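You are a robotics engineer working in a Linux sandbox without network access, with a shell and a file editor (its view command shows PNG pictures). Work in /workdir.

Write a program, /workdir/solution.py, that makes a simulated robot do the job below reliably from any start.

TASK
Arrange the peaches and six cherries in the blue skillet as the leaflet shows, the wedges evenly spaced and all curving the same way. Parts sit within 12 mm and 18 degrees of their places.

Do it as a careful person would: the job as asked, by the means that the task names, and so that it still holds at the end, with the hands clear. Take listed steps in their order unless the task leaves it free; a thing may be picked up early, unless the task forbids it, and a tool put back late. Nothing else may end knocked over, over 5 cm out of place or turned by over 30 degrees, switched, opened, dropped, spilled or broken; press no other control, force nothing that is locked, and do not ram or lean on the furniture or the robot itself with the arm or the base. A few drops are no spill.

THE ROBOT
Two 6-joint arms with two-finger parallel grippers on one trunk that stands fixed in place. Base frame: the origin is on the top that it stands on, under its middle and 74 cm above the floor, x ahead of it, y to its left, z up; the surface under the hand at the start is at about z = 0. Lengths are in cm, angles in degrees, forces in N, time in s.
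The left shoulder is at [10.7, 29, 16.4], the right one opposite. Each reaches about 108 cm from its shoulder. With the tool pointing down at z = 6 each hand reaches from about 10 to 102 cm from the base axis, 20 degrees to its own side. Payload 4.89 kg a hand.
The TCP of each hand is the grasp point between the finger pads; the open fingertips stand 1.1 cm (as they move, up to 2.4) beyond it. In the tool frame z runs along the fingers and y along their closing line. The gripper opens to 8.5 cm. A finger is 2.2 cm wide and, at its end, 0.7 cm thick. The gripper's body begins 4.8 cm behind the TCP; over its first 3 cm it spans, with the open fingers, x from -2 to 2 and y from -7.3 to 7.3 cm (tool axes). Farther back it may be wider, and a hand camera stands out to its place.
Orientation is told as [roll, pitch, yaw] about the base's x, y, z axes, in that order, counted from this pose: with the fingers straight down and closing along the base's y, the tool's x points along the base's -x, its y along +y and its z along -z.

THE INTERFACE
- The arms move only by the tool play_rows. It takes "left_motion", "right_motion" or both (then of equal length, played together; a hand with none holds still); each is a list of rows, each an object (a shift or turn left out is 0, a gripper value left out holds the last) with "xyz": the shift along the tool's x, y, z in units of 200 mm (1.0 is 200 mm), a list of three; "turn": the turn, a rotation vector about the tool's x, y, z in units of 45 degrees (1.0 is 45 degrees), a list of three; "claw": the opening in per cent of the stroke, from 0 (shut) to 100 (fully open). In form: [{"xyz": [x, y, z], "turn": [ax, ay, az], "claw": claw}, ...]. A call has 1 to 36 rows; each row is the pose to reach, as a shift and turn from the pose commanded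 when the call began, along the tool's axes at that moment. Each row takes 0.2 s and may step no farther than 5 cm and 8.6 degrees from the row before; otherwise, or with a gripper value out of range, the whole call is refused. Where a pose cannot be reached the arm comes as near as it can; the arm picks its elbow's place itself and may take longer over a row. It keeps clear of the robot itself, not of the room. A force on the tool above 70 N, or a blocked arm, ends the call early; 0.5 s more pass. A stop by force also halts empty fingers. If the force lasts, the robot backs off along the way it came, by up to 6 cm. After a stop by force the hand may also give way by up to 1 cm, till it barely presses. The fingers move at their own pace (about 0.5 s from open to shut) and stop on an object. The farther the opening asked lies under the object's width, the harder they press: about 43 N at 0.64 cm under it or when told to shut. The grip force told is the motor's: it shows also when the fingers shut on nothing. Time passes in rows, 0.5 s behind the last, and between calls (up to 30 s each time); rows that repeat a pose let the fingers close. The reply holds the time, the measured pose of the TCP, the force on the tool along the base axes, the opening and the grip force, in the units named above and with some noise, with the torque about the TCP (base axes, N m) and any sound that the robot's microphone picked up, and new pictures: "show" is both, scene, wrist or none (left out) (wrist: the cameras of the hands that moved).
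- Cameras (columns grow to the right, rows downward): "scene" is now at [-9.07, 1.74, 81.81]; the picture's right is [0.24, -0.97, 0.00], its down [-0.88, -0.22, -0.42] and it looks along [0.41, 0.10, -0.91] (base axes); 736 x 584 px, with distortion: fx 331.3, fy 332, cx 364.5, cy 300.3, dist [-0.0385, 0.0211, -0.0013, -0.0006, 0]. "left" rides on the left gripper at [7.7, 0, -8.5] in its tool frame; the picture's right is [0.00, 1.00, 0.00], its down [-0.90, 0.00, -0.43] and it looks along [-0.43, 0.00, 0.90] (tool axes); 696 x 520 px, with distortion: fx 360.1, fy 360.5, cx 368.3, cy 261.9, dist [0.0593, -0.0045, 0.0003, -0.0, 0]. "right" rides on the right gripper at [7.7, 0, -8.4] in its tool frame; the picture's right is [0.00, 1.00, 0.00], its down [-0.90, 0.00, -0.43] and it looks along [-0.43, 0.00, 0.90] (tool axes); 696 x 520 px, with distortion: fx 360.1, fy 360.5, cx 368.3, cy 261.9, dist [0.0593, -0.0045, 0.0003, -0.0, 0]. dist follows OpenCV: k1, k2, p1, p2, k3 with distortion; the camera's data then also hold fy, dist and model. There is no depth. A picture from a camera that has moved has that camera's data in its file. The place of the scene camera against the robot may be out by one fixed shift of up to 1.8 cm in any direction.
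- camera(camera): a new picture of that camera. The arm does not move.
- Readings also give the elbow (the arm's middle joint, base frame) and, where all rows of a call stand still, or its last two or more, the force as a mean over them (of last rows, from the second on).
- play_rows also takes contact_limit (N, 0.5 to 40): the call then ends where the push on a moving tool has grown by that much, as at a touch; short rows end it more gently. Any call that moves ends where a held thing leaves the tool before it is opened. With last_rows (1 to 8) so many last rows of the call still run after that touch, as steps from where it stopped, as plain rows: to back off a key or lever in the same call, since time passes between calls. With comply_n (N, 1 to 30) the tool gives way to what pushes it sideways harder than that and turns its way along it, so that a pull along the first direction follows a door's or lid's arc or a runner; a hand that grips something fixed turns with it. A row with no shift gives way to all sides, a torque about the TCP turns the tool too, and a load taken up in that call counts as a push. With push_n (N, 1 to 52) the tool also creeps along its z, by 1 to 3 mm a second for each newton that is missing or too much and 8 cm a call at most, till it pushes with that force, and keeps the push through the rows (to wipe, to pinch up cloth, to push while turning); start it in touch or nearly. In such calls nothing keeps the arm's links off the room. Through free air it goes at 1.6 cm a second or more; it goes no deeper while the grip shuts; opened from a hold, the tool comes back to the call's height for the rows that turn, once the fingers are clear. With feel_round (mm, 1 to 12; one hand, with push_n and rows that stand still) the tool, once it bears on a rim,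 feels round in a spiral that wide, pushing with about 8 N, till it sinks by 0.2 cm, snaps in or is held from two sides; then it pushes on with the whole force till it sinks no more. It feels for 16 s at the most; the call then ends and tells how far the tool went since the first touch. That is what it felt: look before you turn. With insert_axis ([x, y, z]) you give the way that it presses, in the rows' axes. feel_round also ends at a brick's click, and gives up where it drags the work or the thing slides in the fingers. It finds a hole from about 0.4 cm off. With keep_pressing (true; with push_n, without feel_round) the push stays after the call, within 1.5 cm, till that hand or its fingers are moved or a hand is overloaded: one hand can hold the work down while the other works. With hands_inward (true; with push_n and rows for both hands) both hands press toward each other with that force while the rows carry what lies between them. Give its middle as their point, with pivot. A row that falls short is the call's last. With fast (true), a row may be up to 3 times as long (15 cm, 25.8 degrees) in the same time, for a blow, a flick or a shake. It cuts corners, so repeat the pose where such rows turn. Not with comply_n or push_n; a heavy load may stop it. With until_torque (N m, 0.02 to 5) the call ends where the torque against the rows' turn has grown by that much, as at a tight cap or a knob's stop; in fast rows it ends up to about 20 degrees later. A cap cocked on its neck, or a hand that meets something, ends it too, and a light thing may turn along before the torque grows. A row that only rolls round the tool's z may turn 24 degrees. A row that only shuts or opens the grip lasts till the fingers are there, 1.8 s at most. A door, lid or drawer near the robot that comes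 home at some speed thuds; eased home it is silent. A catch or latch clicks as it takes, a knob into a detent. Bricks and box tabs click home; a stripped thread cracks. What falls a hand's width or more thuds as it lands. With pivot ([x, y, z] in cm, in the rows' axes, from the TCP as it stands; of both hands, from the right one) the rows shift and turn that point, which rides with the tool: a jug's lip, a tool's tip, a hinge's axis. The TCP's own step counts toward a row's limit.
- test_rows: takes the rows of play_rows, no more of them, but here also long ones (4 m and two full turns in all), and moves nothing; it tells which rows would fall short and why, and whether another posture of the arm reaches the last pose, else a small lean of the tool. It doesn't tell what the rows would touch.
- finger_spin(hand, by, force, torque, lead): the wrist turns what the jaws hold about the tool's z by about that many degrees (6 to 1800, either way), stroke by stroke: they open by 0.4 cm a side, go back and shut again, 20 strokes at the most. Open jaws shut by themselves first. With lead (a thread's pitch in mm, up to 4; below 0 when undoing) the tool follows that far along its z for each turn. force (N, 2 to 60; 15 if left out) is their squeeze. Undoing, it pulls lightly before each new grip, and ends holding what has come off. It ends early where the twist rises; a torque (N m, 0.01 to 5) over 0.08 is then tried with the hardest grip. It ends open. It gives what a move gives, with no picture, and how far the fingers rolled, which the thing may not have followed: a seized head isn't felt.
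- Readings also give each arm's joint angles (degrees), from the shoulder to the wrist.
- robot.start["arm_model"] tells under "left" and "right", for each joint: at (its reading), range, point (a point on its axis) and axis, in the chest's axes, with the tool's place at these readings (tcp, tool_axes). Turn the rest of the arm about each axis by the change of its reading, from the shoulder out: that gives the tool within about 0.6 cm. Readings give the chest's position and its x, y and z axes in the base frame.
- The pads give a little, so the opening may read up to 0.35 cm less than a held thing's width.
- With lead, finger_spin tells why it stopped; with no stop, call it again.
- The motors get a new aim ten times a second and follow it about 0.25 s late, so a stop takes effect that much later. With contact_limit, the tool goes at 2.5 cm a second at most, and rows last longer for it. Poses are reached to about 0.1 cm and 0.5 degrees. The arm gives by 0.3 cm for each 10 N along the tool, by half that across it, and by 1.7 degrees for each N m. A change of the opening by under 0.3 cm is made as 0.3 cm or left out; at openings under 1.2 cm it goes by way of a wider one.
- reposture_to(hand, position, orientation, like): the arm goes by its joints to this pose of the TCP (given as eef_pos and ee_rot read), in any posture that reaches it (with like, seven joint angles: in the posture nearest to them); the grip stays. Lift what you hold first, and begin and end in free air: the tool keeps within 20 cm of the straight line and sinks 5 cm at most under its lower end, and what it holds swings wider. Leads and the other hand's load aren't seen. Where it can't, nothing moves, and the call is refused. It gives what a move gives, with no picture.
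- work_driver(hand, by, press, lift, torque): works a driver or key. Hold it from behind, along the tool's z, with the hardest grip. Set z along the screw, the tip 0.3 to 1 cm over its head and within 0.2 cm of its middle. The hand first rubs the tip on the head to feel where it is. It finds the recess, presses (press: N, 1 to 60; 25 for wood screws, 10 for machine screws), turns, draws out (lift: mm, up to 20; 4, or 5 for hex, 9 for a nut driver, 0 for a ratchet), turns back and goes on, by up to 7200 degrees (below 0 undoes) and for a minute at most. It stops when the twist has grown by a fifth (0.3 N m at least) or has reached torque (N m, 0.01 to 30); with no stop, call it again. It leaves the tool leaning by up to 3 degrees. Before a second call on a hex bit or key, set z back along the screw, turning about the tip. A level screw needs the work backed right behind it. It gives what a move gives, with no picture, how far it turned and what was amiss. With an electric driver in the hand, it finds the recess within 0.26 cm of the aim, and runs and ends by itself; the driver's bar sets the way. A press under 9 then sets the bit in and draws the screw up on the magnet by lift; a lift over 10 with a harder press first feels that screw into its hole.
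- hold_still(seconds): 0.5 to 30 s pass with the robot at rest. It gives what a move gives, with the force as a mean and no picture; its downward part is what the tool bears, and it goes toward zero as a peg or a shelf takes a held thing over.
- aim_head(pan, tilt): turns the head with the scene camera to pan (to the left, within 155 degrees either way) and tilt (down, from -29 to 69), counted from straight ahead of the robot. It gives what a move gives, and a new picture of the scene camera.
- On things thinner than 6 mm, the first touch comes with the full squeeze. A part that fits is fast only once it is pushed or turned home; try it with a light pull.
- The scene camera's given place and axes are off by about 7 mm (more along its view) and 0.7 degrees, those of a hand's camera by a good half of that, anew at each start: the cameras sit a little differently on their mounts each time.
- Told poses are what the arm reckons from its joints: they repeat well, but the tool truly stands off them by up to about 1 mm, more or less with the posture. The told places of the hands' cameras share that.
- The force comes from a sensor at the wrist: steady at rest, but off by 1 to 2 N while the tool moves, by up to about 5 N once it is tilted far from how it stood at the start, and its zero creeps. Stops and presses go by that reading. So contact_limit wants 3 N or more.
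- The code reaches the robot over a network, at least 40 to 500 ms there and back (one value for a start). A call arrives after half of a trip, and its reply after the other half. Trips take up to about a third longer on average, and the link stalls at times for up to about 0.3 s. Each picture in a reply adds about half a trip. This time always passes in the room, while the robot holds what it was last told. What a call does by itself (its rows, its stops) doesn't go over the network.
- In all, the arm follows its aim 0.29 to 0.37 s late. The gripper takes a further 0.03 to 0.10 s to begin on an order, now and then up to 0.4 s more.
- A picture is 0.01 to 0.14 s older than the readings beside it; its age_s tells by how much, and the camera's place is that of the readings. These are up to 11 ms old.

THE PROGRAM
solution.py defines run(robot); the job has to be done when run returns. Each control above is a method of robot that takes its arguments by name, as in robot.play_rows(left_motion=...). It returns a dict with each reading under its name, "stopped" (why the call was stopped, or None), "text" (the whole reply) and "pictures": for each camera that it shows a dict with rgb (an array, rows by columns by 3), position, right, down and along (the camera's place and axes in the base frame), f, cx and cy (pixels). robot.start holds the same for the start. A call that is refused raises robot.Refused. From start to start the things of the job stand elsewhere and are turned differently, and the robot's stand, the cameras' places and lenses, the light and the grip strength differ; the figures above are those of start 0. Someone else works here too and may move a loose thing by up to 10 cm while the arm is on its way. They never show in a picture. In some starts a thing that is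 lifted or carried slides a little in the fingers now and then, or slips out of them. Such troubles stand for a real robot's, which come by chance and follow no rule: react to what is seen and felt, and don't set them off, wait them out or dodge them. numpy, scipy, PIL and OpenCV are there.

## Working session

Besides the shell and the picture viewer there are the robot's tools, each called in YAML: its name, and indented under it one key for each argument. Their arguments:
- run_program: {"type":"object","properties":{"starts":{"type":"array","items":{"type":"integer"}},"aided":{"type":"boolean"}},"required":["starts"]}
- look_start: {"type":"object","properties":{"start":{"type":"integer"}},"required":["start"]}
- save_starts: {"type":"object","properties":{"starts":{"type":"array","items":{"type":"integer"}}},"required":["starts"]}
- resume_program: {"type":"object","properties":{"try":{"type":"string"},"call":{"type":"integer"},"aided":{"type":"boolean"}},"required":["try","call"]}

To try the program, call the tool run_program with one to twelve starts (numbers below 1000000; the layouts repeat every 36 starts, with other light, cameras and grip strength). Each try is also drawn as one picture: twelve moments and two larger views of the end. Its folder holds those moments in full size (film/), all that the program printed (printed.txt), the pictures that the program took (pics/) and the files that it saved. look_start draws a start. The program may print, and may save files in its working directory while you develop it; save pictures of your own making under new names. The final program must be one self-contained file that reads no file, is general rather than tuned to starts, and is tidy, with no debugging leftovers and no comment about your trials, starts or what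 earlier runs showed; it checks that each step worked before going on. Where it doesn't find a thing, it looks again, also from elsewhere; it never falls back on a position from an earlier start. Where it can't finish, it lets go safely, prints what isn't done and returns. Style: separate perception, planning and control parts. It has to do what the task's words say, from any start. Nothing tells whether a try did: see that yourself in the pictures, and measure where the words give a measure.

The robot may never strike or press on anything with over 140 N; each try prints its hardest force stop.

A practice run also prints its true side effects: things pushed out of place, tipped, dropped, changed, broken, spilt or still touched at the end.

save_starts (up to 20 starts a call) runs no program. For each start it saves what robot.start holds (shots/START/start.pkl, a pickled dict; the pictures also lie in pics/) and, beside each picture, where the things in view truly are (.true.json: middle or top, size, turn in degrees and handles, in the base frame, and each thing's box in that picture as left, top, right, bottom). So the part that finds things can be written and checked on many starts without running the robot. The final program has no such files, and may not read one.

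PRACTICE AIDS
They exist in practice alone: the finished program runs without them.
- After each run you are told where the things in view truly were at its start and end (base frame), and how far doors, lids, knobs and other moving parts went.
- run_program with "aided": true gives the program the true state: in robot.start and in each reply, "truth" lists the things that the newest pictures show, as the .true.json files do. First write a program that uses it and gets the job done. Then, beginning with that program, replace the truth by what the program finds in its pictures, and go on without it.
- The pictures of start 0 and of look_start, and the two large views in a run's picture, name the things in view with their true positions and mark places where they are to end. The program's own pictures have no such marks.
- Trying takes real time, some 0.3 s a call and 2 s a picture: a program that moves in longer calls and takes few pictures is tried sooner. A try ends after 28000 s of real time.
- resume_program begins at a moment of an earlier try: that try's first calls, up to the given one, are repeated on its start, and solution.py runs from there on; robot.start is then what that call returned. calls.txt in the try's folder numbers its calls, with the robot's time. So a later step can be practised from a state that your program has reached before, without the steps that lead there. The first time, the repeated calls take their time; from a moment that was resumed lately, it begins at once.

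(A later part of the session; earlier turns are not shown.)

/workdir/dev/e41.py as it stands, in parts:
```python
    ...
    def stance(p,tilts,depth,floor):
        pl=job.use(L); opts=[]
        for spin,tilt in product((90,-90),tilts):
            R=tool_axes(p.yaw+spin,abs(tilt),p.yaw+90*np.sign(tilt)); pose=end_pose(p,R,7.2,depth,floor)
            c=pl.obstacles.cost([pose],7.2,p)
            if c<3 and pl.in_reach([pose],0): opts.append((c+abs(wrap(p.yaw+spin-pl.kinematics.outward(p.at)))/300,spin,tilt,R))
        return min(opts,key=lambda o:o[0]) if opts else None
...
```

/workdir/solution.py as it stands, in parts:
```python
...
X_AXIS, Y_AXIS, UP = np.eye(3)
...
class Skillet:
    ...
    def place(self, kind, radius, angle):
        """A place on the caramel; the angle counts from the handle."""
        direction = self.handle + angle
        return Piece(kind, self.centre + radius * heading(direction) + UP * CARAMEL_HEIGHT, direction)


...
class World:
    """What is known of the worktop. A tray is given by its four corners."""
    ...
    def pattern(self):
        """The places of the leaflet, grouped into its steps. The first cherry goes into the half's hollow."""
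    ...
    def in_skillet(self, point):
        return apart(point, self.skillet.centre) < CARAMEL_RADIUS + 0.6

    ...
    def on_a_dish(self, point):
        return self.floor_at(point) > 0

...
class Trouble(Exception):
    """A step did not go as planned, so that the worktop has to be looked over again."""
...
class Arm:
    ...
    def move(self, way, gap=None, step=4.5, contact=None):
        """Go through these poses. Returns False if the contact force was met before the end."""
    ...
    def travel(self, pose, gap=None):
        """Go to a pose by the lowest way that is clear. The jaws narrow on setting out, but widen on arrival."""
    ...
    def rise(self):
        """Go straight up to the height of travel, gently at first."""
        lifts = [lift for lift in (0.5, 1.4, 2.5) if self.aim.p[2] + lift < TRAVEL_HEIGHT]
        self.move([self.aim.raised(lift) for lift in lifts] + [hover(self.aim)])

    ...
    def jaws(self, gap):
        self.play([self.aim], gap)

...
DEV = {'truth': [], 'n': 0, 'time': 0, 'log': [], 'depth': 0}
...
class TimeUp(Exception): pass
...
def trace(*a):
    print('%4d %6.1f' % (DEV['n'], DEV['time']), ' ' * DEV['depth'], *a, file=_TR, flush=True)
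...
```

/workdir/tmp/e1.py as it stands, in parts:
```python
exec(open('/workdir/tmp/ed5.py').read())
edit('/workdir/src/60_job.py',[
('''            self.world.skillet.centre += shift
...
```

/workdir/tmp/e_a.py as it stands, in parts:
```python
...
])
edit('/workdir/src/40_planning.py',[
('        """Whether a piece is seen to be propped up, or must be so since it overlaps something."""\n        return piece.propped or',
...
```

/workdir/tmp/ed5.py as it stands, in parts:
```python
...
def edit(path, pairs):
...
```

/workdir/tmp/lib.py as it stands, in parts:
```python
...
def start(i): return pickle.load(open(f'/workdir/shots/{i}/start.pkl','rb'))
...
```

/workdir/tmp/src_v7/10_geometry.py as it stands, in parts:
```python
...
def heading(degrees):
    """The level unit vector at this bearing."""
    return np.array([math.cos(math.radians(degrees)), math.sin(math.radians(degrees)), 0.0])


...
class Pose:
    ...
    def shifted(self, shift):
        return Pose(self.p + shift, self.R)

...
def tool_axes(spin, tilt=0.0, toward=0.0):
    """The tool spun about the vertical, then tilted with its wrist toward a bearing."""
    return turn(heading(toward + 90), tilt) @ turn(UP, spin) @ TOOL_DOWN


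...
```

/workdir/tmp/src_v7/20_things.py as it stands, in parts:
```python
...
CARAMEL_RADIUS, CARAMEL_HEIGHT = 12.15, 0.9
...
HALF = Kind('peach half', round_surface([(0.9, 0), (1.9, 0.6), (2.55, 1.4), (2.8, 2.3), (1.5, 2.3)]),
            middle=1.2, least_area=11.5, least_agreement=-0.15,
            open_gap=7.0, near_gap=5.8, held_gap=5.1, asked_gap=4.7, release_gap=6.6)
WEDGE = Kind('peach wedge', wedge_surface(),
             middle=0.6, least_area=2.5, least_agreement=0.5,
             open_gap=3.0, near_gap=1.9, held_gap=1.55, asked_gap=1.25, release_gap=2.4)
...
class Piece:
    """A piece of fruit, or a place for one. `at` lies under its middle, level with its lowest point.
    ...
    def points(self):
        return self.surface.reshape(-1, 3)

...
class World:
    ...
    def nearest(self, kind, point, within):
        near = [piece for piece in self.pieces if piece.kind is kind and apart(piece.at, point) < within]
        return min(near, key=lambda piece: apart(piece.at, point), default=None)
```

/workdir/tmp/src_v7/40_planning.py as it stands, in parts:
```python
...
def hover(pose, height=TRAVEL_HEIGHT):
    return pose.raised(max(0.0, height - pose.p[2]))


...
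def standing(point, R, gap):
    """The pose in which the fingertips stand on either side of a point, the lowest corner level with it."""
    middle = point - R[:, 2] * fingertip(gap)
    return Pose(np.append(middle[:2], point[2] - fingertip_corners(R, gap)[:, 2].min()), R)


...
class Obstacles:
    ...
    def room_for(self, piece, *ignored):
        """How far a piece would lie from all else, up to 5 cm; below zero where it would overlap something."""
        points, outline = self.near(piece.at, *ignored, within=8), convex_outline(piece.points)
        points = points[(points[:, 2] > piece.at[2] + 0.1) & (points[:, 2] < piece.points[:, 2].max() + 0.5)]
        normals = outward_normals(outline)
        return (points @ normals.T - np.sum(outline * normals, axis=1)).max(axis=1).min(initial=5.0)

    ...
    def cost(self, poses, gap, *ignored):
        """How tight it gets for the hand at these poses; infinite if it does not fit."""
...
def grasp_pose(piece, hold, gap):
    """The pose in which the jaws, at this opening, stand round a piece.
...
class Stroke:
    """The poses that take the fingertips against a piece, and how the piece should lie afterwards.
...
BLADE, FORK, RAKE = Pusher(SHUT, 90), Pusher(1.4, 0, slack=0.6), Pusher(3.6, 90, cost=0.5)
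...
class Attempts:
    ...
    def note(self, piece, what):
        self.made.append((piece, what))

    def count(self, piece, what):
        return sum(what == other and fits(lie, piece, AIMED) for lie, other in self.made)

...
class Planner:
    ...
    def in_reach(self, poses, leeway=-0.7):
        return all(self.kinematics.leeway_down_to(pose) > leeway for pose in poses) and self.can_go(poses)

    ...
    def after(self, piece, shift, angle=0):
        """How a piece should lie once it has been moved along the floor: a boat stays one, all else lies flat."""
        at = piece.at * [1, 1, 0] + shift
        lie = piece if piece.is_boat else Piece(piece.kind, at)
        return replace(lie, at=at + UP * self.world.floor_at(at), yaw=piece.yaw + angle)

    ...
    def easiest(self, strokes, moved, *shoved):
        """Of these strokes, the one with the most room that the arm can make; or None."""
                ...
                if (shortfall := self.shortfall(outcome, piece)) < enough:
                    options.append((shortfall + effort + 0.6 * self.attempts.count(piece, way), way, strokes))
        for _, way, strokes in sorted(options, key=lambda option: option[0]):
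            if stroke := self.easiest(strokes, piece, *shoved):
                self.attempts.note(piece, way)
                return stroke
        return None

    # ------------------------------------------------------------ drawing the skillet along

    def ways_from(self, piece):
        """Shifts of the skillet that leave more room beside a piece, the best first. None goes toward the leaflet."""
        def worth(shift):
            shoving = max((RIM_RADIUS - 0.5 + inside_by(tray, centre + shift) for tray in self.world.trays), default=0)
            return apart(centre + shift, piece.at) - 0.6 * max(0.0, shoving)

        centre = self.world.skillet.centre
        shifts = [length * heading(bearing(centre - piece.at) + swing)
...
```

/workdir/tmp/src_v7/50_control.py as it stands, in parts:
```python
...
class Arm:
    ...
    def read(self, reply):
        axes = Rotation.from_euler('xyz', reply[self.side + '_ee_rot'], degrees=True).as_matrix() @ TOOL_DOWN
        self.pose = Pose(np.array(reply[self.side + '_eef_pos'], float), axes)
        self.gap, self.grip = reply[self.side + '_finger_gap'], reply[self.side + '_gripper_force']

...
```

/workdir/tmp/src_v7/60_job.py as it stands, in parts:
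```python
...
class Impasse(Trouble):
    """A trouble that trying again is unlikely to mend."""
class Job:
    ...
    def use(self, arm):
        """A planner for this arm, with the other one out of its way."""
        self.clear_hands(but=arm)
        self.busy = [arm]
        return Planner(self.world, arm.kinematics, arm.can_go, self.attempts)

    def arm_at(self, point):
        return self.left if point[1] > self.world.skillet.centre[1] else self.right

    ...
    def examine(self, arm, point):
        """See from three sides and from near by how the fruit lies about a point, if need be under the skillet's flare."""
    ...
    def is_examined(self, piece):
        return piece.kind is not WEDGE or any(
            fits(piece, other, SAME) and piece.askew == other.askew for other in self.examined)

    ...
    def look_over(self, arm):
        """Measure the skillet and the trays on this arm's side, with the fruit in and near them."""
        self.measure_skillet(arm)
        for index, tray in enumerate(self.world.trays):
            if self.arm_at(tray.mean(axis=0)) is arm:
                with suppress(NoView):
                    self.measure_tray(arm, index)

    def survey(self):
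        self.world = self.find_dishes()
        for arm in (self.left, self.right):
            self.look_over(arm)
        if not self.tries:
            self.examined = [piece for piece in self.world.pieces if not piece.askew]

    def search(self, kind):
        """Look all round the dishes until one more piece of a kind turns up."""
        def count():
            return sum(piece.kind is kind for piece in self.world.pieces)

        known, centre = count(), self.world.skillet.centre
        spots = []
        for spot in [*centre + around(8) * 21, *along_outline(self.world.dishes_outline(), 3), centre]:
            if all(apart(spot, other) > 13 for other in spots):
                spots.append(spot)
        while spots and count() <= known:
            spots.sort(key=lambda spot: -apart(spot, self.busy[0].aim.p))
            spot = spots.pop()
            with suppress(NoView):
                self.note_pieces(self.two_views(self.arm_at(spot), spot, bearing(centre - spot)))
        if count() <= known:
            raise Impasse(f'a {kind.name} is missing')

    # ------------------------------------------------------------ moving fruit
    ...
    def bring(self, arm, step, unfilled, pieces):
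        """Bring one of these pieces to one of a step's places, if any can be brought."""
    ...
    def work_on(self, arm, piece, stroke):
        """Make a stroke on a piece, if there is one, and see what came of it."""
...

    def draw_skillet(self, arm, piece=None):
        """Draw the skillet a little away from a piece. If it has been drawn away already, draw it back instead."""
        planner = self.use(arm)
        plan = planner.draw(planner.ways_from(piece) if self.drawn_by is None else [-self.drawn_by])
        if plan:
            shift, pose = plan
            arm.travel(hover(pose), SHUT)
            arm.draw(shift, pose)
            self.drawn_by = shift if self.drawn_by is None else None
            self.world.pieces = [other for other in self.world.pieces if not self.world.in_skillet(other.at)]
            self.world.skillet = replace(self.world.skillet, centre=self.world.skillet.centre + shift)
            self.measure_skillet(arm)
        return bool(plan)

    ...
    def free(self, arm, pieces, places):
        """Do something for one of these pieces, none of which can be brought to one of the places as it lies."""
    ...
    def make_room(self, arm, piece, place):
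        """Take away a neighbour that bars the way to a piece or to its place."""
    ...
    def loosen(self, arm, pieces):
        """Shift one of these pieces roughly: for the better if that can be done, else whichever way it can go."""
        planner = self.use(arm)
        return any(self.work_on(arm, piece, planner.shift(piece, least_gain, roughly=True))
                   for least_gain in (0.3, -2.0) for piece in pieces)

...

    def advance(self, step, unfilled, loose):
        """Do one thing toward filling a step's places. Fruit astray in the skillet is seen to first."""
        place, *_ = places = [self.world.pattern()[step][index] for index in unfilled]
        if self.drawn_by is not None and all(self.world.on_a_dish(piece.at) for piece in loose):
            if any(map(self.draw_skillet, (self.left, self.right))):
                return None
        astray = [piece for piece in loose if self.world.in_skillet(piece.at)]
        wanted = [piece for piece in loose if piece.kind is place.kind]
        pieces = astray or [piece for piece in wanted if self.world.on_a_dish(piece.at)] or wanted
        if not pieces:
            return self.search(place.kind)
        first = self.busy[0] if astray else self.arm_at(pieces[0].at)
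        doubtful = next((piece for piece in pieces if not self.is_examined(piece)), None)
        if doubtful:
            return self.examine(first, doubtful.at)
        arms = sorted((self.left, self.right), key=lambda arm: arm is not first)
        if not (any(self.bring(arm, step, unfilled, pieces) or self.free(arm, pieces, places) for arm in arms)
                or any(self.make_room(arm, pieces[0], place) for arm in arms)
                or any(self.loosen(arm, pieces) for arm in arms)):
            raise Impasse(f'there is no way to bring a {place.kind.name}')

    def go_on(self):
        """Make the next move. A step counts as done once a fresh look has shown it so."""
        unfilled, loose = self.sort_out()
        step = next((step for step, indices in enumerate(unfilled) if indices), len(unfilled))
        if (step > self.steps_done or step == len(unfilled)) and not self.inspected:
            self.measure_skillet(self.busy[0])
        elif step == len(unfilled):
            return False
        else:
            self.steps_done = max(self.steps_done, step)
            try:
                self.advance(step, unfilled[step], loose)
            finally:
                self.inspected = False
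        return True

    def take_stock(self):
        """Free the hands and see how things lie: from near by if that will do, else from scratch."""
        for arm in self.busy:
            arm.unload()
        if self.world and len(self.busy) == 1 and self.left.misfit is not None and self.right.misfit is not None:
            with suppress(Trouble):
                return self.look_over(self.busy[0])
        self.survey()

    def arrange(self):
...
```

View /workdir/tmp/a.png

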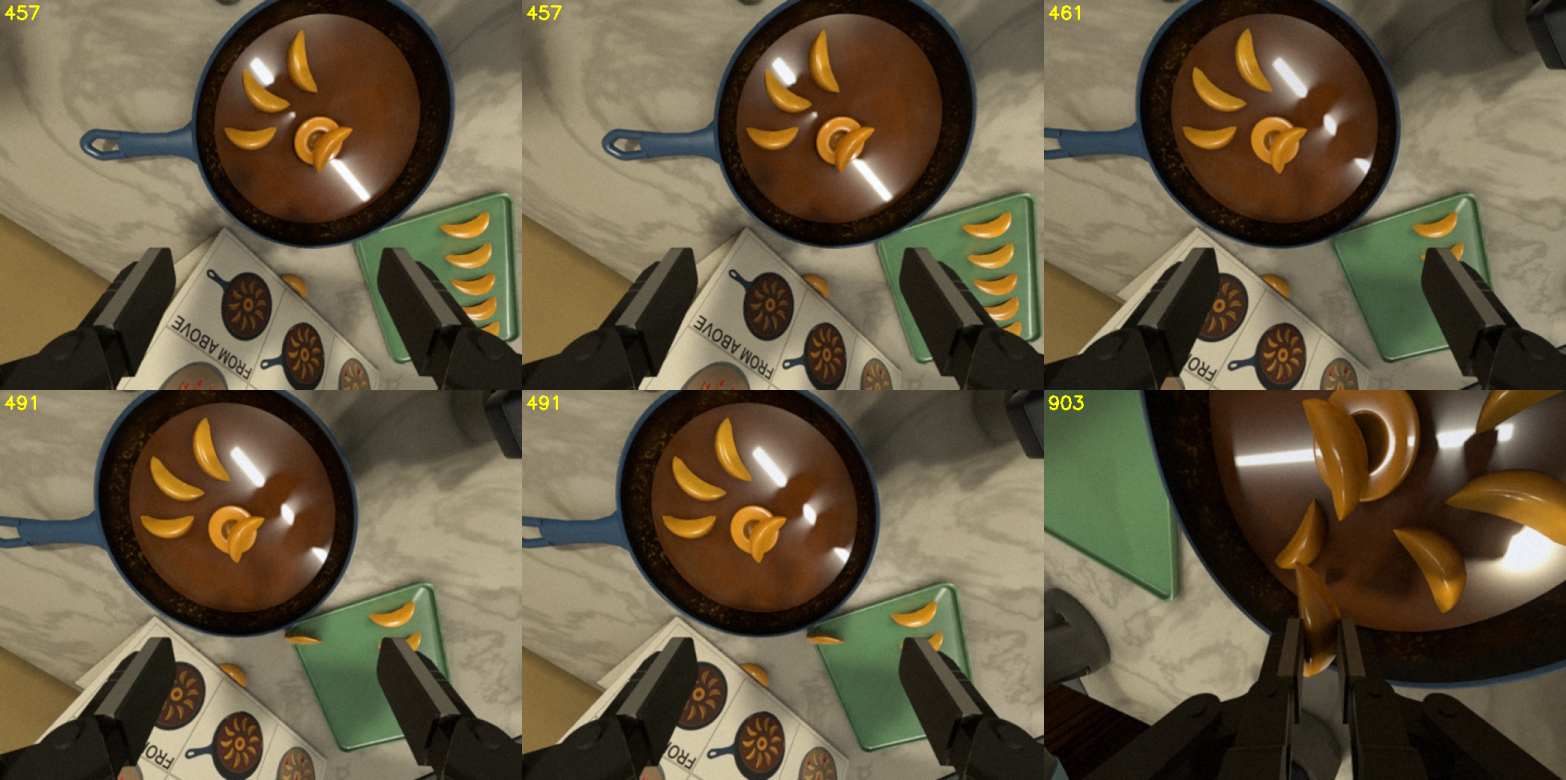

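```bash
cd /workdir; cat tmp/ed5.py; cat > tmp/edit_a.py <<'E'
exec(open('/workdir/tmp/ed5.py').read())
edit('/workdir/src/40_planning.py',[
('''    # ------------------------------------------------------------ drawing the skillet along
''','''    def brush(self, half):
        """A stroke just over the half that sweeps what lies on it to where there is room, each time another way."""
        def room(toward):
            return self.obstacles.room_for(self.after(Piece(WEDGE, half.at, toward), 7 * heading(toward)), half)

        top = np.append(half.at[:2], half.points[:, 2].max() + 0.3)
        for toward in sorted(range(0, 360, 20), key=room, reverse=True):
            if not self.attempts.count(half, ('brushing', toward // 60 % 3)):
                starts = [standing(top - 6 * heading(toward), tool_axes(toward + spin), FORK.gap) for spin in (0, 180)]
                strokes = [Stroke([start, start.shifted(9 * heading(toward))], FORK.gap, half) for start in starts]
                if stroke := self.easiest(strokes, half):
                    self.attempts.note(half, ('brushing', toward // 60 % 3))
                    return stroke
        return None

    # ------------------------------------------------------------ drawing the skillet along
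''')])
edit('/workdir/src/60_job.py',[
('''        """Look all round the dishes until one more piece of a kind turns up."""
''','''        """Look all round the dishes until one more piece of a kind turns up.

        A wedge that has fallen onto the half does not stand out from it, so the half is brushed over last.
        """
'''),
('''        if count() <= known:
            raise Impasse(f'a {kind.name} is missing')
''','''        half = self.world.nearest(HALF, centre, CARAMEL_RADIUS)
        if count() <= known and kind is WEDGE and half:
            any(self.work_on(arm, half, self.use(arm).brush(half)) for arm in (self.left, self.right))
        if count() <= known:
            raise Impasse(f'a {kind.name} is missing')
''')])
E
python3 tmp/edit_a.py; grep -n "Counter\|starmap\|partial\|islice\|suppress\|field(" src/*.py | wc -l; grep -n "1083\|^ *108[0-9]\|^ *1090" runs/056_start12/trace.txt | head -20; sed -n 900,912p runs/056_start12/calls.txt | cut -c1-150
```

```text
exec(open('/workdir/tmp/ed.py').read())
import re
def edit(path, pairs):
    s=open(path).read()
    for p in pairs:
        if len(p)==2:
            assert s.count(p[0])==1,(path,p[0][:60],s.count(p[0])); s=s.replace(p[0],p[1])
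        else:
            a=s.index(p[0]); b=s.index(p[1],a); s=s[:a]+p[2]+s[b:]
    open(path,'w').write(s)
17
842: 799 1083.0       . l 1 [22.67 17.01  3.52] gap 2.29 grip 0.1 F [ 0.9 -1.5 -0.5]  
1088:1080 1394.5     . l 2 [20.36 25.5  33.03] gap 8.51 grip 0.2 F [ 0.6 -0.9 -0.8]  
1089:1082 1398.4     . l 13 [37.01 47.95 33.01] gap 8.51 grip 0.1 F [ 0.4 -0.5 -0.4]  
1090:1085 1402.6     . r 13 [ 30.6  -47.41  26.09] gap 8.51 grip 0.1 F [ 0.4 -0.7 -1.1]  
1091:1089 1405.1     . r 2 [ 26.34 -48.28  26.06] gap 8.51 grip 0.0 F [ 0.6 -1.  -1.2]  
1092:1090 1405.1       seen herry[ 25.96 -39.48   0.5 ]/0 err 0.06 -0 tilt 0 z 1.3
1093:1090 1405.1       seen herry[ 21.13 -39.9    0.5 ]/0 err 0.03 0 tilt 0 z 1.3
1094:1090 1405.1       seen herry[ 20.8  -35.44   0.5 ]/0 err 0.16 0 tilt 0 z 1.3
1095:1090 1405.1       seen herry[ 26.38 -43.97   0.5 ]/0 None
1096:1090 1405.1       seen herry[ 25.57 -35.     0.5 ]/0 err 0.12 -0 tilt 0 z 1.3
1097:1090 1405.1       seen herry[ 21.51 -44.3    0.5 ]/0 err 0.01 -0 tilt 0 z 1.3
1098:1090 1405.1       count {'cherry': 6, 'peach wedge': 8, 'peach half': 1}
1099:1090 1405.1     TROUBLE a peach wedge is missing
1100:1090 1405.1    TROUBLE a peach wedge is missing
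1101:1090 1405.1   take_stock
900 1241.2 s play_rows
901 1241.6 s test_rows
902 1245.9 s play_rows
903 1246.3 s camera
904 1250.5 s play_rows
905 1251.8 s play_rows
906 1253.8 s play_rows
907 1254.2 s camera
908 1256.3 s play_rows
909 1256.6 s test_rows
910 1262.8 s play_rows
911 1263.1 s test_rows
912 1263.4 s test_rows
```

```bash
cd /workdir; cat > tmp/edit_a.py <<'E'
exec(open('/workdir/tmp/ed5.py').read())
edit('/workdir/src/40_planning.py',[
('''    def brush(self, half):''','''    # ------------------------------------------------------------ drawing the skillet along
''','''    def brush(self, half):
        """A stroke just over the half that sweeps what lies on it to where there is room, each time another way."""
        def room(toward):
            return self.obstacles.room_for(self.after(Piece(WEDGE, half.at, toward), 7 * heading(toward)), half)

        top = np.append(half.at[:2], half.points[:, 2].max() + 0.3)
        untried = [toward for toward in range(0, 360, 30) if not self.attempts.count(half, toward)]
        for toward in sorted(untried, key=room, reverse=True):
            starts = [standing(top - 6 * heading(toward), tool_axes(toward + spin), FORK.gap) for spin in (0, 180)]
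            strokes = [Stroke([start, start.shifted(9 * heading(toward))], FORK.gap, half) for start in starts]
            if stroke := self.easiest(strokes, half):
                self.attempts.note(half, toward)
                return stroke
        return None

''')])
edit('/workdir/src/60_job.py',[
('''        """Look all round the dishes until one more piece of a kind turns up.

        A wedge that has fallen onto the half does not stand out from it, so the half is brushed over last.
        """
''','''        """Look all round the dishes until one more piece of a kind turns up. The half may hide a wedge."""
'''),
('''        half = self.world.nearest(HALF, centre, CARAMEL_RADIUS)
        if count() <= known and kind is WEDGE and half:
            any(self.work_on(arm, half, self.use(arm).brush(half)) for arm in (self.left, self.right))
''','''        if count() <= known and kind is WEDGE:
            self.brush_half()
'''),
('''    def draw_skillet(self, arm, piece=None):''','''    def brush_half(self):
        """Brush over the half, if that can be done: a wedge that has fallen onto it does not stand out from it."""
        half = self.world.nearest(HALF, self.world.skillet.centre, CARAMEL_RADIUS)
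        return half and any(self.work_on(arm, half, self.use(arm).brush(half)) for arm in (self.left, self.right))

    def draw_skillet(self, arm, piece=None):'''),
('''    def advance(self, step, unfilled, loose):''','''    def go_on(self):''','''    def advance(self, step, unfilled, loose):
        """Do one thing toward filling a step's places. Fruit astray in the skillet is seen to first."""
        if (self.drawn_by is not None and all(self.world.on_a_dish(piece.at) for piece in loose)
                and any(self.draw_skillet(arm) for arm in (self.left, self.right))):
            return
        place, *_ = places = [self.world.pattern()[step][index] for index in unfilled]
        astray = [piece for piece in loose if self.world.in_skillet(piece.at)]
        wanted = [piece for piece in loose if piece.kind is place.kind]
        pieces = astray or [piece for piece in wanted if self.world.on_a_dish(piece.at)] or wanted
        if not pieces:
            self.search(place.kind)
            return
        first = self.busy[0] if astray else self.arm_at(pieces[0].at)
        arms = sorted((self.left, self.right), key=lambda arm: arm is not first)
        if doubtful := next((piece for piece in pieces if not self.is_examined(piece)), None):
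            self.examine(first, doubtful.at)
        elif not (any(self.bring(arm, step, unfilled, pieces) or self.free(arm, pieces, places) for arm in arms)
                  or any(self.make_room(arm, pieces[0], place) for arm in arms)
                  or any(self.loosen(arm, pieces) for arm in arms)):
            raise Impasse(f'there is no way to bring a {place.kind.name}')

'''),
('''                return self.look_over(self.busy[0])
        self.survey()''','''                self.look_over(self.busy[0])
                return
        self.survey()''')])
E
python3 tmp/edit_a.py
cat > dev/perch.txt <<'E'
_pat=World.pattern
World.pattern=lambda self:_pat(self)[:2]
_adv=Job.advance
def _adv2(self,step,unfilled,loose):
    off=[p for p in loose if not self.world.on_a_dish(p.at) or self.world.in_skillet(p.at)]
    n=sum(p.kind is WEDGE for p in self.world.pieces)
    if step==1 and n<10 and not off and DEV.setdefault('brushes',0)<10:
        DEV['brushes']+=1; print('brush',DEV['n']); self.brush_half(); return
    if DEV['drops']>=MOST_DROPS and not off and n==10: print('DRILL DONE'); raise TimeUp()
    return _adv(self,step,unfilled,off or loose)
Job.advance=_adv2
_d3=Job.deliver
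def _deliver3(self, arm, stance, step, index):
    rng=DEV['rng']; half=self.world.nearest(HALF,self.world.skillet.centre,3)
    if arm.load is WEDGE and half and DEV['drops']<MOST_DROPS and not DEV.get('last'):
        pl=self.use(arm)
        for _ in range(30):
            w=Piece(WEDGE,half.at+UP*rng.uniform(2.6,3.4)+heading(rng.uniform(0,360))*rng.uniform(0,1.8),rng.uniform(0,360))
            pose=grasp_pose(w,stance.hold,WEDGE.held_gap)
            if pl.obstacles.cost([pose],3,half)<0.5 and pl.in_reach([pose],1):
                arm.travel(hover(pose)); arm.move([pose],step=1); arm.load=None; arm.jaws(3); arm.rise(); DEV['drops']+=1; DEV['last']=True; trace('THROWN',pose.p); raise Trouble('thrown')
    DEV['last']=False
    _d3(self,arm,stance,step,index)
Job.deliver=_deliver3
E
tmp/build.sh "MOST_DROPS=5; LIMIT=1500; SEED=2"; cat dev/perch.txt >> solution.py; python3 - <<'E'
exec(open('/workdir/tmp/lib.py').read())
print([n for n in dir() if n=='Job'])
E
cat tmp/n2.py | head -60
```

```text
['Job']
exec(open('/workdir/tmp/lay.py').read())
# offline walk through the whole job with the model as the oracle
for s in map(int,sys.argv[1:]):
    S,W=make(s); KL,KR=[Kinematics(S['arm_model'][a],np.array(S['chest position'])) for a in ('left','right')]
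    t=time.time(); log=[]
    for step,places in enumerate(W.pattern()):
        places=W.pattern()[step]; kind=places[0].kind; K=KL if kind is WEDGE else KR
        ok=lambda ps: all(K.leeway_down_to(p)>0 for p in ps)
        loose=[p for p in W.pieces if p.kind is kind]; unfilled=list(range(len(places))); n=0
        while loose and unfilled and n<25:
            pl=Planner(W,K,ok,Attempts()); done=False
            for i,choice in pl.order(places,unfilled,loose):
                tr=pl.transfer(choice,places[i])
                if tr:
                    put=pl.place_stance(places[i],tr[1].hold,tr[0]); W.pieces.remove(tr[0]); loose.remove(tr[0]); W.pieces.append(put.piece); unfilled.remove(i); done=True
                    log.append({WEDGE:'w' if tr[1].hold.spin==0 else 'W',HALF:'h',CHERRY:'c'}[kind]+('' if put.cost+tr[1].cost<3 else '(%.1f,%.1f)'%(tr[1].cost,put.cost))); break
            if done: continue
            pl.aim_at([places[i] for i in unfilled])
            for p in sorted(loose,key=lambda p:pl.shortfall(p,p)):
                st=pl.shift(p,0.3)
                if st:
                    log.append('%s%.0f'%('s' if st.slack>.9 else 'FORK' if st.gap else 'BLADE',st.outcome.yaw-p.yaw if st.slack>.9 else apart(st.outcome.at,p.at))); W.pieces[W.pieces.index(p)]=st.outcome; loose[loose.index(p)]=st.outcome; n+=1; break
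            else: log.append('STUCK%s'%[(p.at[:2].round().tolist(),round(p.yaw)) for p in loose]+str(unfilled)); break
    print(s,*log,'%.0fs'%(time.time()-t),flush=True)
```

run_program:
  starts: [12,1,5]
  aided: true

```text
start 12: the program ran to its end; ended at 1133 s after 770 calls; force stops 0; side effects: none; picture: runs/057_start12/film.png
truly, at the start (base frame, cm): peach wedge middle [29.7, 36.5, 1.1], turned -20.0 degrees; peach wedge middle [27.7, 31.3, 1.1], turned -16.0 degrees; peach wedge middle [25.8, 26.2, 1.1], turned -26.0 degrees; peach wedge middle [23.9, 21.0, 1.1], turned -17.0 degrees; peach wedge middle [22.0, 15.8, 1.1], turned -19.0 degrees; peach wedge middle [38.3, 33.3, 1.1], turned -26.0 degrees; peach wedge middle [36.4, 28.1, 1.1], turned -15.0 degrees; peach wedge middle [34.4, 22.9, 1.1], turned -23.0 degrees; peach wedge middle [32.5, 17.8, 1.1], turned -23.0 degrees; peach wedge middle [30.6, 12.6, 1.1], turned -15.0 degrees; peach half middle [22.6, -28.9, 1.7], turned -85.0 degrees; candied cherry middle [20.8, -35.3, 1.3], turned -85.0 degrees; candied cherry middle [21.2, -39.7, 1.3], turned -35.0 degrees; candied cherry middle [21.6, -44.1, 1.3], turned 15.0 degrees; candied cherry middle [25.6, -34.9, 1.3], turned 65.0 degrees; candied cherry middle [26.0, -39.3, 1.3], turned 115.0 degrees
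truly, at the end (base frame, cm): peach wedge middle [29.7, 36.5, 1.1], turned -20.0 degrees; peach wedge middle [27.7, 31.3, 1.1], turned -16.0 degrees; peach wedge middle [25.8, 26.2, 1.1], turned -26.0 degrees; peach wedge middle [23.9, 21.0, 1.1], turned -17.0 degrees; peach wedge middle [22.0, 15.8, 1.1], turned -19.0 degrees; peach wedge middle [38.3, 33.3, 1.1], turned -26.0 degrees; peach wedge middle [36.4, 28.1, 1.1], turned -15.0 degrees; peach wedge middle [34.4, 22.9, 1.1], turned -23.0 degrees; peach wedge middle [34.1, 0.2, 1.5], turned -179.0 degrees; peach wedge middle [28.4, -0.5, 1.5], turned 102.0 degrees; peach half middle [30.1, -8.2, 2.1], turned -68.0 degrees; candied cherry middle [21.2, -39.7, 1.3], turned -35.0 degrees; candied cherry middle [21.6, -44.1, 1.3], turned 15.0 degrees; candied cherry middle [25.6, -34.9, 1.3], turned 65.0 degrees; candied cherry middle [26.0, -39.3, 1.3], turned 115.0 degrees; candied cherry middle [26.3, -43.7, 1.3], turned 165.0 degrees
Trouble: thrown.
brush 133
Trouble: the peach wedge slipped out of the jaws.
Trouble: thrown.
brush 284
Trouble: the peach wedge slipped out of the jaws.
Not done: 9 of 10 places for a peach wedge are not filled.
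TIME UP
skillet [29.87 -8.04] -42.1 real 1510 cpu 53 drops 2

start 1: the program ran to its end; ended at 910 s after 794 calls; force stops 0; side effects: none; picture: runs/057_start1/film.png
truly, at the start (base frame, cm): peach wedge middle [30.7, 53.1, 1.1], turned -3.0 degrees; peach wedge middle [30.4, 47.6, 1.1], turned 1.0 degrees; peach wedge middle [30.1, 42.2, 1.1], turned -9.0 degrees; peach wedge middle [29.8, 36.7, 1.1], turned 0.0 degrees; peach wedge middle [29.5, 31.2, 1.1], turned -2.0 degrees; peach wedge middle [39.9, 52.6, 1.1], turned -8.0 degrees; peach wedge middle [39.6, 47.1, 1.1], turned 3.0 degrees; peach wedge middle [39.3, 41.6, 1.1], turned -5.0 degrees; peach wedge middle [39.0, 36.2, 1.1], turned -6.0 degrees; peach wedge middle [38.7, 30.7, 1.1], turned 3.0 degrees; peach half middle [24.2, -17.9, 1.7], turned -118.0 degrees; candied cherry middle [19.2, -22.3, 1.3], turned -118.0 degrees; candied cherry middle [17.1, -26.2, 1.3], turned -68.0 degrees; candied cherry middle [15.1, -30.1, 1.3], turned -18.0 degrees; candied cherry middle [23.4, -24.5, 1.3], turned 32.0 degrees; candied cherry middle [21.4, -28.4, 1.3], turned 82.0 degrees
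truly, at the end (base frame, cm): peach wedge middle [38.2, 32.3, 1.7], turned -11.0 degrees; peach wedge middle [30.4, 47.6, 1.1], turned 1.0 degrees; peach wedge middle [30.1, 42.2, 1.1], turned -9.0 degrees; peach wedge middle [29.8, 36.7, 1.1], turned 0.0 degrees; peach wedge middle [29.5, 31.2, 1.1], turned -2.0 degrees; peach wedge middle [28.0, 3.3, 1.5], turned 30.0 degrees; peach wedge middle [38.5, 49.0, 1.7], turned 1.0 degrees; peach wedge middle [42.4, 6.0, 1.5], turned 174.0 degrees; peach wedge middle [40.6, 1.7, 1.5], turned -42.0 degrees; peach wedge middle [33.6, 14.8, 1.5], turned -77.0 degrees; peach half middle [39.1, 42.0, 1.7], turned -56.0 degrees; candied cherry middle [19.2, -22.3, 1.3], turned -118.0 degrees; candied cherry middle [17.1, -26.2, 1.3], turned -68.0 degrees; candied cherry middle [15.1, -30.1, 1.3], turned -18.0 degrees; candied cherry middle [23.4, -24.5, 1.3], turned 32.0 degrees; candied cherry middle [21.4, -28.4, 1.3], turned 82.0 degrees
Trouble: thrown.
brush 125
brush 146
brush 167
brush 188
brush 209
brush 230
Trouble: thrown.
brush 347
Trouble: thrown.
brush 461
Trouble: the peach wedge does not lie as it should.
Trouble: thrown.
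brush 603
Trouble: thrown.
DRILL DONE
Not done: 1 of 1 places for a peach half are not filled; 6 of 10 places for a peach wedge are not filled.
TIME UP
skillet [34.95  6.98] -42.0 real 1288 cpu 44 drops 5

start 5: the program ran to its end; ended at 723 s after 621 calls; force stops 0; side effects: none; picture: runs/057_start5/film.png
truly, at the start (base frame, cm): peach wedge middle [27.8, 39.4, 1.1], turned 16.0 degrees; peach wedge middle [28.9, 34.0, 1.1], turned 6.0 degrees; peach wedge middle [30.0, 28.7, 1.1], turned 15.0 degrees; peach wedge middle [31.1, 23.3, 1.1], turned 13.0 degrees; peach wedge middle [35.7, 46.7, 1.1], turned 6.0 degrees; peach wedge middle [36.8, 41.3, 1.1], turned 17.0 degrees; peach wedge middle [37.9, 35.9, 1.1], turned 9.0 degrees; peach wedge middle [39.0, 30.5, 1.1], turned 9.0 degrees; peach wedge middle [40.1, 25.1, 1.1], turned 17.0 degrees; peach half middle [27.9, -16.3, 1.7], turned -90.0 degrees; candied cherry middle [25.5, -22.5, 1.3], turned -90.0 degrees; candied cherry middle [25.4, -26.9, 1.3], turned -40.0 degrees; candied cherry middle [25.4, -31.3, 1.3], turned 10.0 degrees; candied cherry middle [30.3, -22.6, 1.3], turned 60.0 degrees; candied cherry middle [30.2, -27.0, 1.3], turned 110.0 degrees; candied cherry middle [30.2, -31.4, 1.3], turned 160.0 degrees
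truly, at the end (base frame, cm): peach wedge middle [26.7, 44.8, 1.1], turned 11.0 degrees; peach wedge middle [27.8, 39.4, 1.1], turned 16.0 degrees; peach wedge middle [28.9, 34.0, 1.1], turned 6.0 degrees; peach wedge middle [30.0, 28.7, 1.1], turned 15.0 degrees; peach wedge middle [31.1, 23.3, 1.1], turned 13.0 degrees; peach wedge middle [39.4, 28.4, 1.1], turned 178.0 degrees; peach wedge middle [36.2, -5.5, 1.5], turned 102.0 degrees; peach wedge middle [28.1, -1.7, 1.5], turned -150.0 degrees; peach wedge middle [40.5, -3.4, 1.5], turned 139.0 degrees; peach wedge middle [42.7, 0.9, 1.5], turned 180.0 degrees; peach half middle [34.9, 2.7, 2.1], turned -79.0 degrees; candied cherry middle [25.5, -22.5, 1.3], turned -90.0 degrees; candied cherry middle [25.4, -26.9, 1.3], turned -40.0 degrees; candied cherry middle [25.4, -31.3, 1.3], turned 10.0 degrees; candied cherry middle [30.3, -22.6, 1.3], turned 60.0 degrees; candied cherry middle [30.2, -27.0, 1.3], turned 110.0 degrees
Trouble: thrown.
brush 124
Trouble: thrown.
brush 213
Trouble: thrown.
brush 293
Trouble: thrown.
brush 443
Trouble: thrown.
brush 523
brush 544
brush 565
DRILL DONE
Not done: 6 of 10 places for a peach wedge are not filled.
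TIME UP
skillet [34.89  1.91] -42.0 real 1001 cpu 28 drops 5
```

```bash
cd /workdir; for s in 12 1 5; do echo "== $s"; python3 tmp/ts.py 057_start$s | cut -c1-190; done
```

```text
== 12
2 survey
78 deliver r 0 0
115 THROWN half[29.8 -8.1 0.9]/55 err 0.1 0 tilt 0 z 2.1
134 L half[29.8 -8.1 0.9]/55 fork[[35.0 -11.1 3.5] tilt 0 gap 1.4 len 9.0 -> half[29.8 -8.1 0.9]/55] => half[29.9 -8.0 0.9]/55 err 0.0 0 tilt 0 z 2.1
158 L w[26.5 -4.3]/-121 rake[[26.1 -4.1 2.2] tilt 18 gap 3.6 len 3.0 -> w[23.9 -2.8]/-121] => w[25.4 -3.6]/-123 err 0.0 -0 tilt 25 z 1.5 !
182 L w[25.4 -3.6]/-123 rake[[25.2 -3.5 1.0] tilt 0 gap 3.6 len 1.0 -> w[24.5 -3.1]/-123] => w[24.2 -3.0]/-124 err 0.0 -1 tilt 25 z 1.5
214 deliver l 1 5
218 TROUBLE the peach wedge slipped out of the jaws
266 THROWN half[29.9 -8.3 0.9]/55 err 0.1 0 tilt 0 z 2.1
285 L half[29.9 -8.3 0.9]/55 fork[[32.9 -13.5 3.5] tilt 0 gap 1.4 len 9.0 -> half[29.9 -8.3 0.9]/55] => half[30.0 -8.2 0.9]/55 err 0.0 0 tilt 0 z 2.1
319 turn_over L w[25.7 -3.9]/-125 r-85 p18 g5.8 => w[25.1 -4.4 1.0]/74 r-110 p-18 err 0.0 0 tilt 90 z 2.1
350 turn_over L w[25.1 -4.4 1.0]/74 r-110 p-18 g5.0 => w[27. -2.9]/21 r-75 p15 err 0.1 180 tilt 120 z 2.1
380 turn_over L w[27. -2.9]/21 r-75 p15 g5.4 => w[28.6 -1.3 1.0]/75 r-110 p18 err 0.0 0 tilt 90 z 2.1
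410 turn_over L w[28.6 -1.3 1.0]/75 r-110 p18 g4.7 => w[33.3 -2.5]/-5 r-110 p-18 err 0.0 -179 tilt 90 z 2.1
440 turn_over L w[33.3 -2.5]/-5 r-110 p-18 g4.7 => w[27.1 -3.]/32 r-70 p18 err 0.1 1 tilt 60 z 2.1
470 turn_over L w[27.1 -3.]/32 r-70 p18 g4.7 => w[23.0 -7.5]/147 r-110 p15 err 0.1 180 tilt 90 z 2.1
509 turn_over L w[23.0 -7.5]/147 r-110 p15 g4.8 => w[27.8 -2.5]/19 r-70 p-15 err 0.1 0 tilt 60 z 2.1
539 turn_over L w[27.8 -2.5]/19 r-70 p-15 g4.8 => w[22.7 -9.1 1.0]/27 r-110 p-15 err 0.0 -178 tilt 90 z 2.1
573 turn_over L w[22.7 -9.1 1.0]/27 r-110 p-15 g4.6 => w[27.3 -3.0]/32 r-70 p15 err 0.0 -1 tilt 60 z 2.1
604 turn_over L w[27.3 -3.0]/32 r-70 p15 g5.0 => w[22.9 -7.4]/-35 r-115 p-18 err 0.0 -1 tilt 90 z 2.1
643 turn_over L w[22.9 -7.4]/-35 r-115 p-18 g3.9 => w[26.0 -0.1]/-180 err 0.1 0 tilt 25 z 1.5
686 deliver l 1 4
709 TROUBLE the peach wedge slipped out of the jaws
742 L w[33.8 0.2]/-26 swivel[[34.2 0.1 1.3] tilt 18 gap 2.7 len 0.3 -> w[33.8 0.2]/4] => w[34.0 0.2]/-0 err 0.0 179 tilt 155 z 1.5
== 1
2 survey
69 deliver r 0 0
107 THROWN half[34.9 7.1 0.9]/60 err 0.0 0 tilt 0 z 2.1
126 L half[34.9 7.1 0.9]/60 fork[[31.9 12.3 3.5] tilt 0 gap 1.4 len 9.0 -> half[34.9 7.1 0.9]/60] => half[34.9 7.1 0.9]/60 err 0.0 0 tilt 0 z 2.1
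147 L half[34.9 7.1 0.9]/60 fork[[29.7 10.1 3.5] tilt 0 gap 1.4 len 9.0 -> half[34.9 7.1 0.9]/60] => half[34.9 7.1 0.9]/60 err 0.0 0 tilt 0 z 2.1
168 L half[34.9 7.1 0.9]/60 fork[[34.9 13.1 3.5] tilt 0 gap 1.4 len 9.0 -> half[34.9 7.1 0.9]/60] => half[34.9 7.1 0.9]/60 err 0.0 0 tilt 0 z 2.1
189 L half[34.9 7.1 0.9]/60 fork[[28.9 7.1 3.5] tilt 0 gap 1.4 len 9.0 -> half[34.9 7.1 0.9]/60] => half[34.9 7.1 0.9]/60 err 0.0 0 tilt 0 z 2.1
210 L half[34.9 7.1 0.9]/60 fork[[37.9 12.3 3.5] tilt 0 gap 1.4 len 9.0 -> half[34.9 7.1 0.9]/60] => half[34.9 7.1 0.9]/60 err 0.0 0 tilt 0 z 2.1
231 L half[34.9 7.1 0.9]/60 fork[[40.1 10.1 3.5] tilt 0 gap 1.4 len 9.0 -> half[34.9 7.1 0.9]/60] => half[35.1 7.0 0.9]/60 err 0.1 0 tilt 0 z 2.1
265 turn_over L w[38.1 1.5]/85 r-110 p-24 g5.3 => w[29.2 0.7]/-43 err 0.0 179 tilt 155 z 1.5
304 deliver l 1 7
329 THROWN half[34.9 7.1 0.9]/60 err 0.0 0 tilt 0 z 2.1
348 L half[34.9 7.1 0.9]/60 fork[[29.7 4.1 3.5] tilt 0 gap 1.4 len 9.0 -> half[34.9 7.1 0.9]/60] => half[35.0 7.1 0.9]/60 err 0.0 0 tilt 0 z 2.1
376 turn_over R w[40.0 10.0]/79 r-110 p18 g5.8 => w[31.1 14.5]/-153 err 0.0 -180 tilt 155 z 1.5
415 deliver r 1 4
443 THROWN half[35.0 7.1 0.9]/60 err 0.0 0 tilt 0 z 2.1
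462 L half[35.0 7.1 0.9]/60 fork[[40.2 4.1 3.5] tilt 0 gap 1.4 len 9.0 -> half[35.0 7.1 0.9]/60] => half[34.9 7.1 0.9]/60 err 0.0 0 tilt 0 z 2.1
484 turn_over L w[33.8 11.3]/-14 r-105 p24 g5.4 => nothing new
518 TROUBLE the peach wedge does not lie as it should
560 deliver l 1 0
585 THROWN half[34.9 7.0 0.9]/60 err 0.0 0 tilt 0 z 2.1
604 L half[34.9 7.0 0.9]/60 fork[[31.9 1.8 3.5] tilt 0 gap 1.4 len 9.0 -> half[34.9 7.0 0.9]/60] => half[35.1 7.0 0.9]/60 err 0.1 0 tilt 0 z 2.1
626 turn_over L w[37. 12.0]/-145 r-80 p9 g4.3 => w[38.7 42.1 0.5]/-149 err 0.0 180 tilt 155 z 1.1
668 deliver l 1 1
695 THROWN w[35.4 9.9 1.0]/161 r-110 p-12 err 0.0 176 tilt 90 z 2.1
730 park L half[35.6 4.8 0.9]/0
761 turn_over L w[35.3 9.9]/165 r-115 p-18 g6.1 => w[38.2 32.3 0.5]/-10 r-90 p21 err 0.0 1 tilt 60 z 1.7
== 5
2 survey
69 deliver r 0 0
106 THROWN half[35.0 1.9 0.9]/57 err 0.0 0 tilt 0 z 2.1
125 L half[35.0 1.9 0.9]/57 fork[[38.0 7.1 3.5] tilt 0 gap 1.4 len 9.0 -> half[35.0 1.9 0.9]/57] => half[35.0 1.9 0.9]/57 err 0.0 0 tilt 0 z 2.1
157 deliver l 1 1
183 THROWN half[35.0 1.8 0.9]/57 err 0.1 0 tilt 0 z 2.1
214 L half[35.0 1.9 0.9]/57 fork[[40.2 4.9 3.5] tilt 0 gap 1.4 len 9.0 -> half[35.0 1.9 0.9]/57] => half[35.0 1.9 0.9]/57 err 0.0 0 tilt 0 z 2.1
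248 deliver l 1 0
275 THROWN half[35.0 1.9 0.9]/57 err 0.1 0 tilt 0 z 2.1
294 L half[35.0 1.9 0.9]/57 fork[[41.0 1.9 3.5] tilt 0 gap 1.4 len 9.0 -> half[35.0 1.9 0.9]/57] => half[35.0 1.9 0.9]/57 err 0.1 0 tilt 0 z 2.1
318 L w[30.4 0.3]/-79 rake[[29.7 0.2 2.3] tilt 18 gap 3.6 len 3.0 -> w[27.4 -0.1]/-79] => w[30.0 0.1]/-79 err 0.2 -0 tilt 25 z 1.5 !
342 L w[30.0 0.1]/-79 rake[[29.3 0.0 2.3] tilt 18 gap 3.6 len 2.0 -> w[28.0 -0.2]/-79] => w[29.4 0.1]/-77 err 0.1 1 tilt 25 z 1.5 !
366 L w[29.4 0.1]/-77 rake[[29.0 0.0 1.9] tilt 18 gap 3.6 len 2.0 -> w[27.5 -0.2]/-77] => w[27.4 -0.3]/-81 err 0.1 1 tilt 25 z 1.5
398 deliver l 1 7
425 THROWN half[35.0 1.8 0.9]/57 err 0.1 0 tilt 0 z 2.1
444 L half[35.0 1.8 0.9]/57 fork[[35.0 7.8 3.5] tilt 0 gap 1.4 len 9.0 -> half[35.0 1.8 0.9]/57] => half[35.0 1.9 0.9]/57 err 0.0 0 tilt 0 z 2.1
478 deliver l 1 9
505 THROWN half[34.9 2.6 0.9]/0 err 0.1 0 tilt 0 z 2.1
524 L half[34.9 2.6 0.9]/0 fork[[29.7 -0.3 3.5] tilt 0 gap 1.4 len 9.0 -> half[34.9 2.6 0.9]/0] => half[34.9 2.6 0.9]/0 err 0.0 0 tilt 0 z 2.1
545 L half[34.9 2.6 0.9]/0 fork[[40.1 -0.3 3.5] tilt 0 gap 1.4 len 9.0 -> half[34.9 2.6 0.9]/0] => half[34.9 2.6 0.9]/0 err 0.0 0 tilt 0 z 2.1
566 L half[34.9 2.6 0.9]/0 fork[[40.9 2.6 3.5] tilt 0 gap 1.4 len 9.0 -> half[34.9 2.6 0.9]/0] => half[34.9 2.6 0.9]/0 err 0.1 0 tilt 0 z 2.1
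589 turn_over L w[39.6 1.3]/50 r-85 p-15 g5.1 => w[39.4 28.3 0.5]/-2 err 0.0 -180 tilt 155 z 1.1
```

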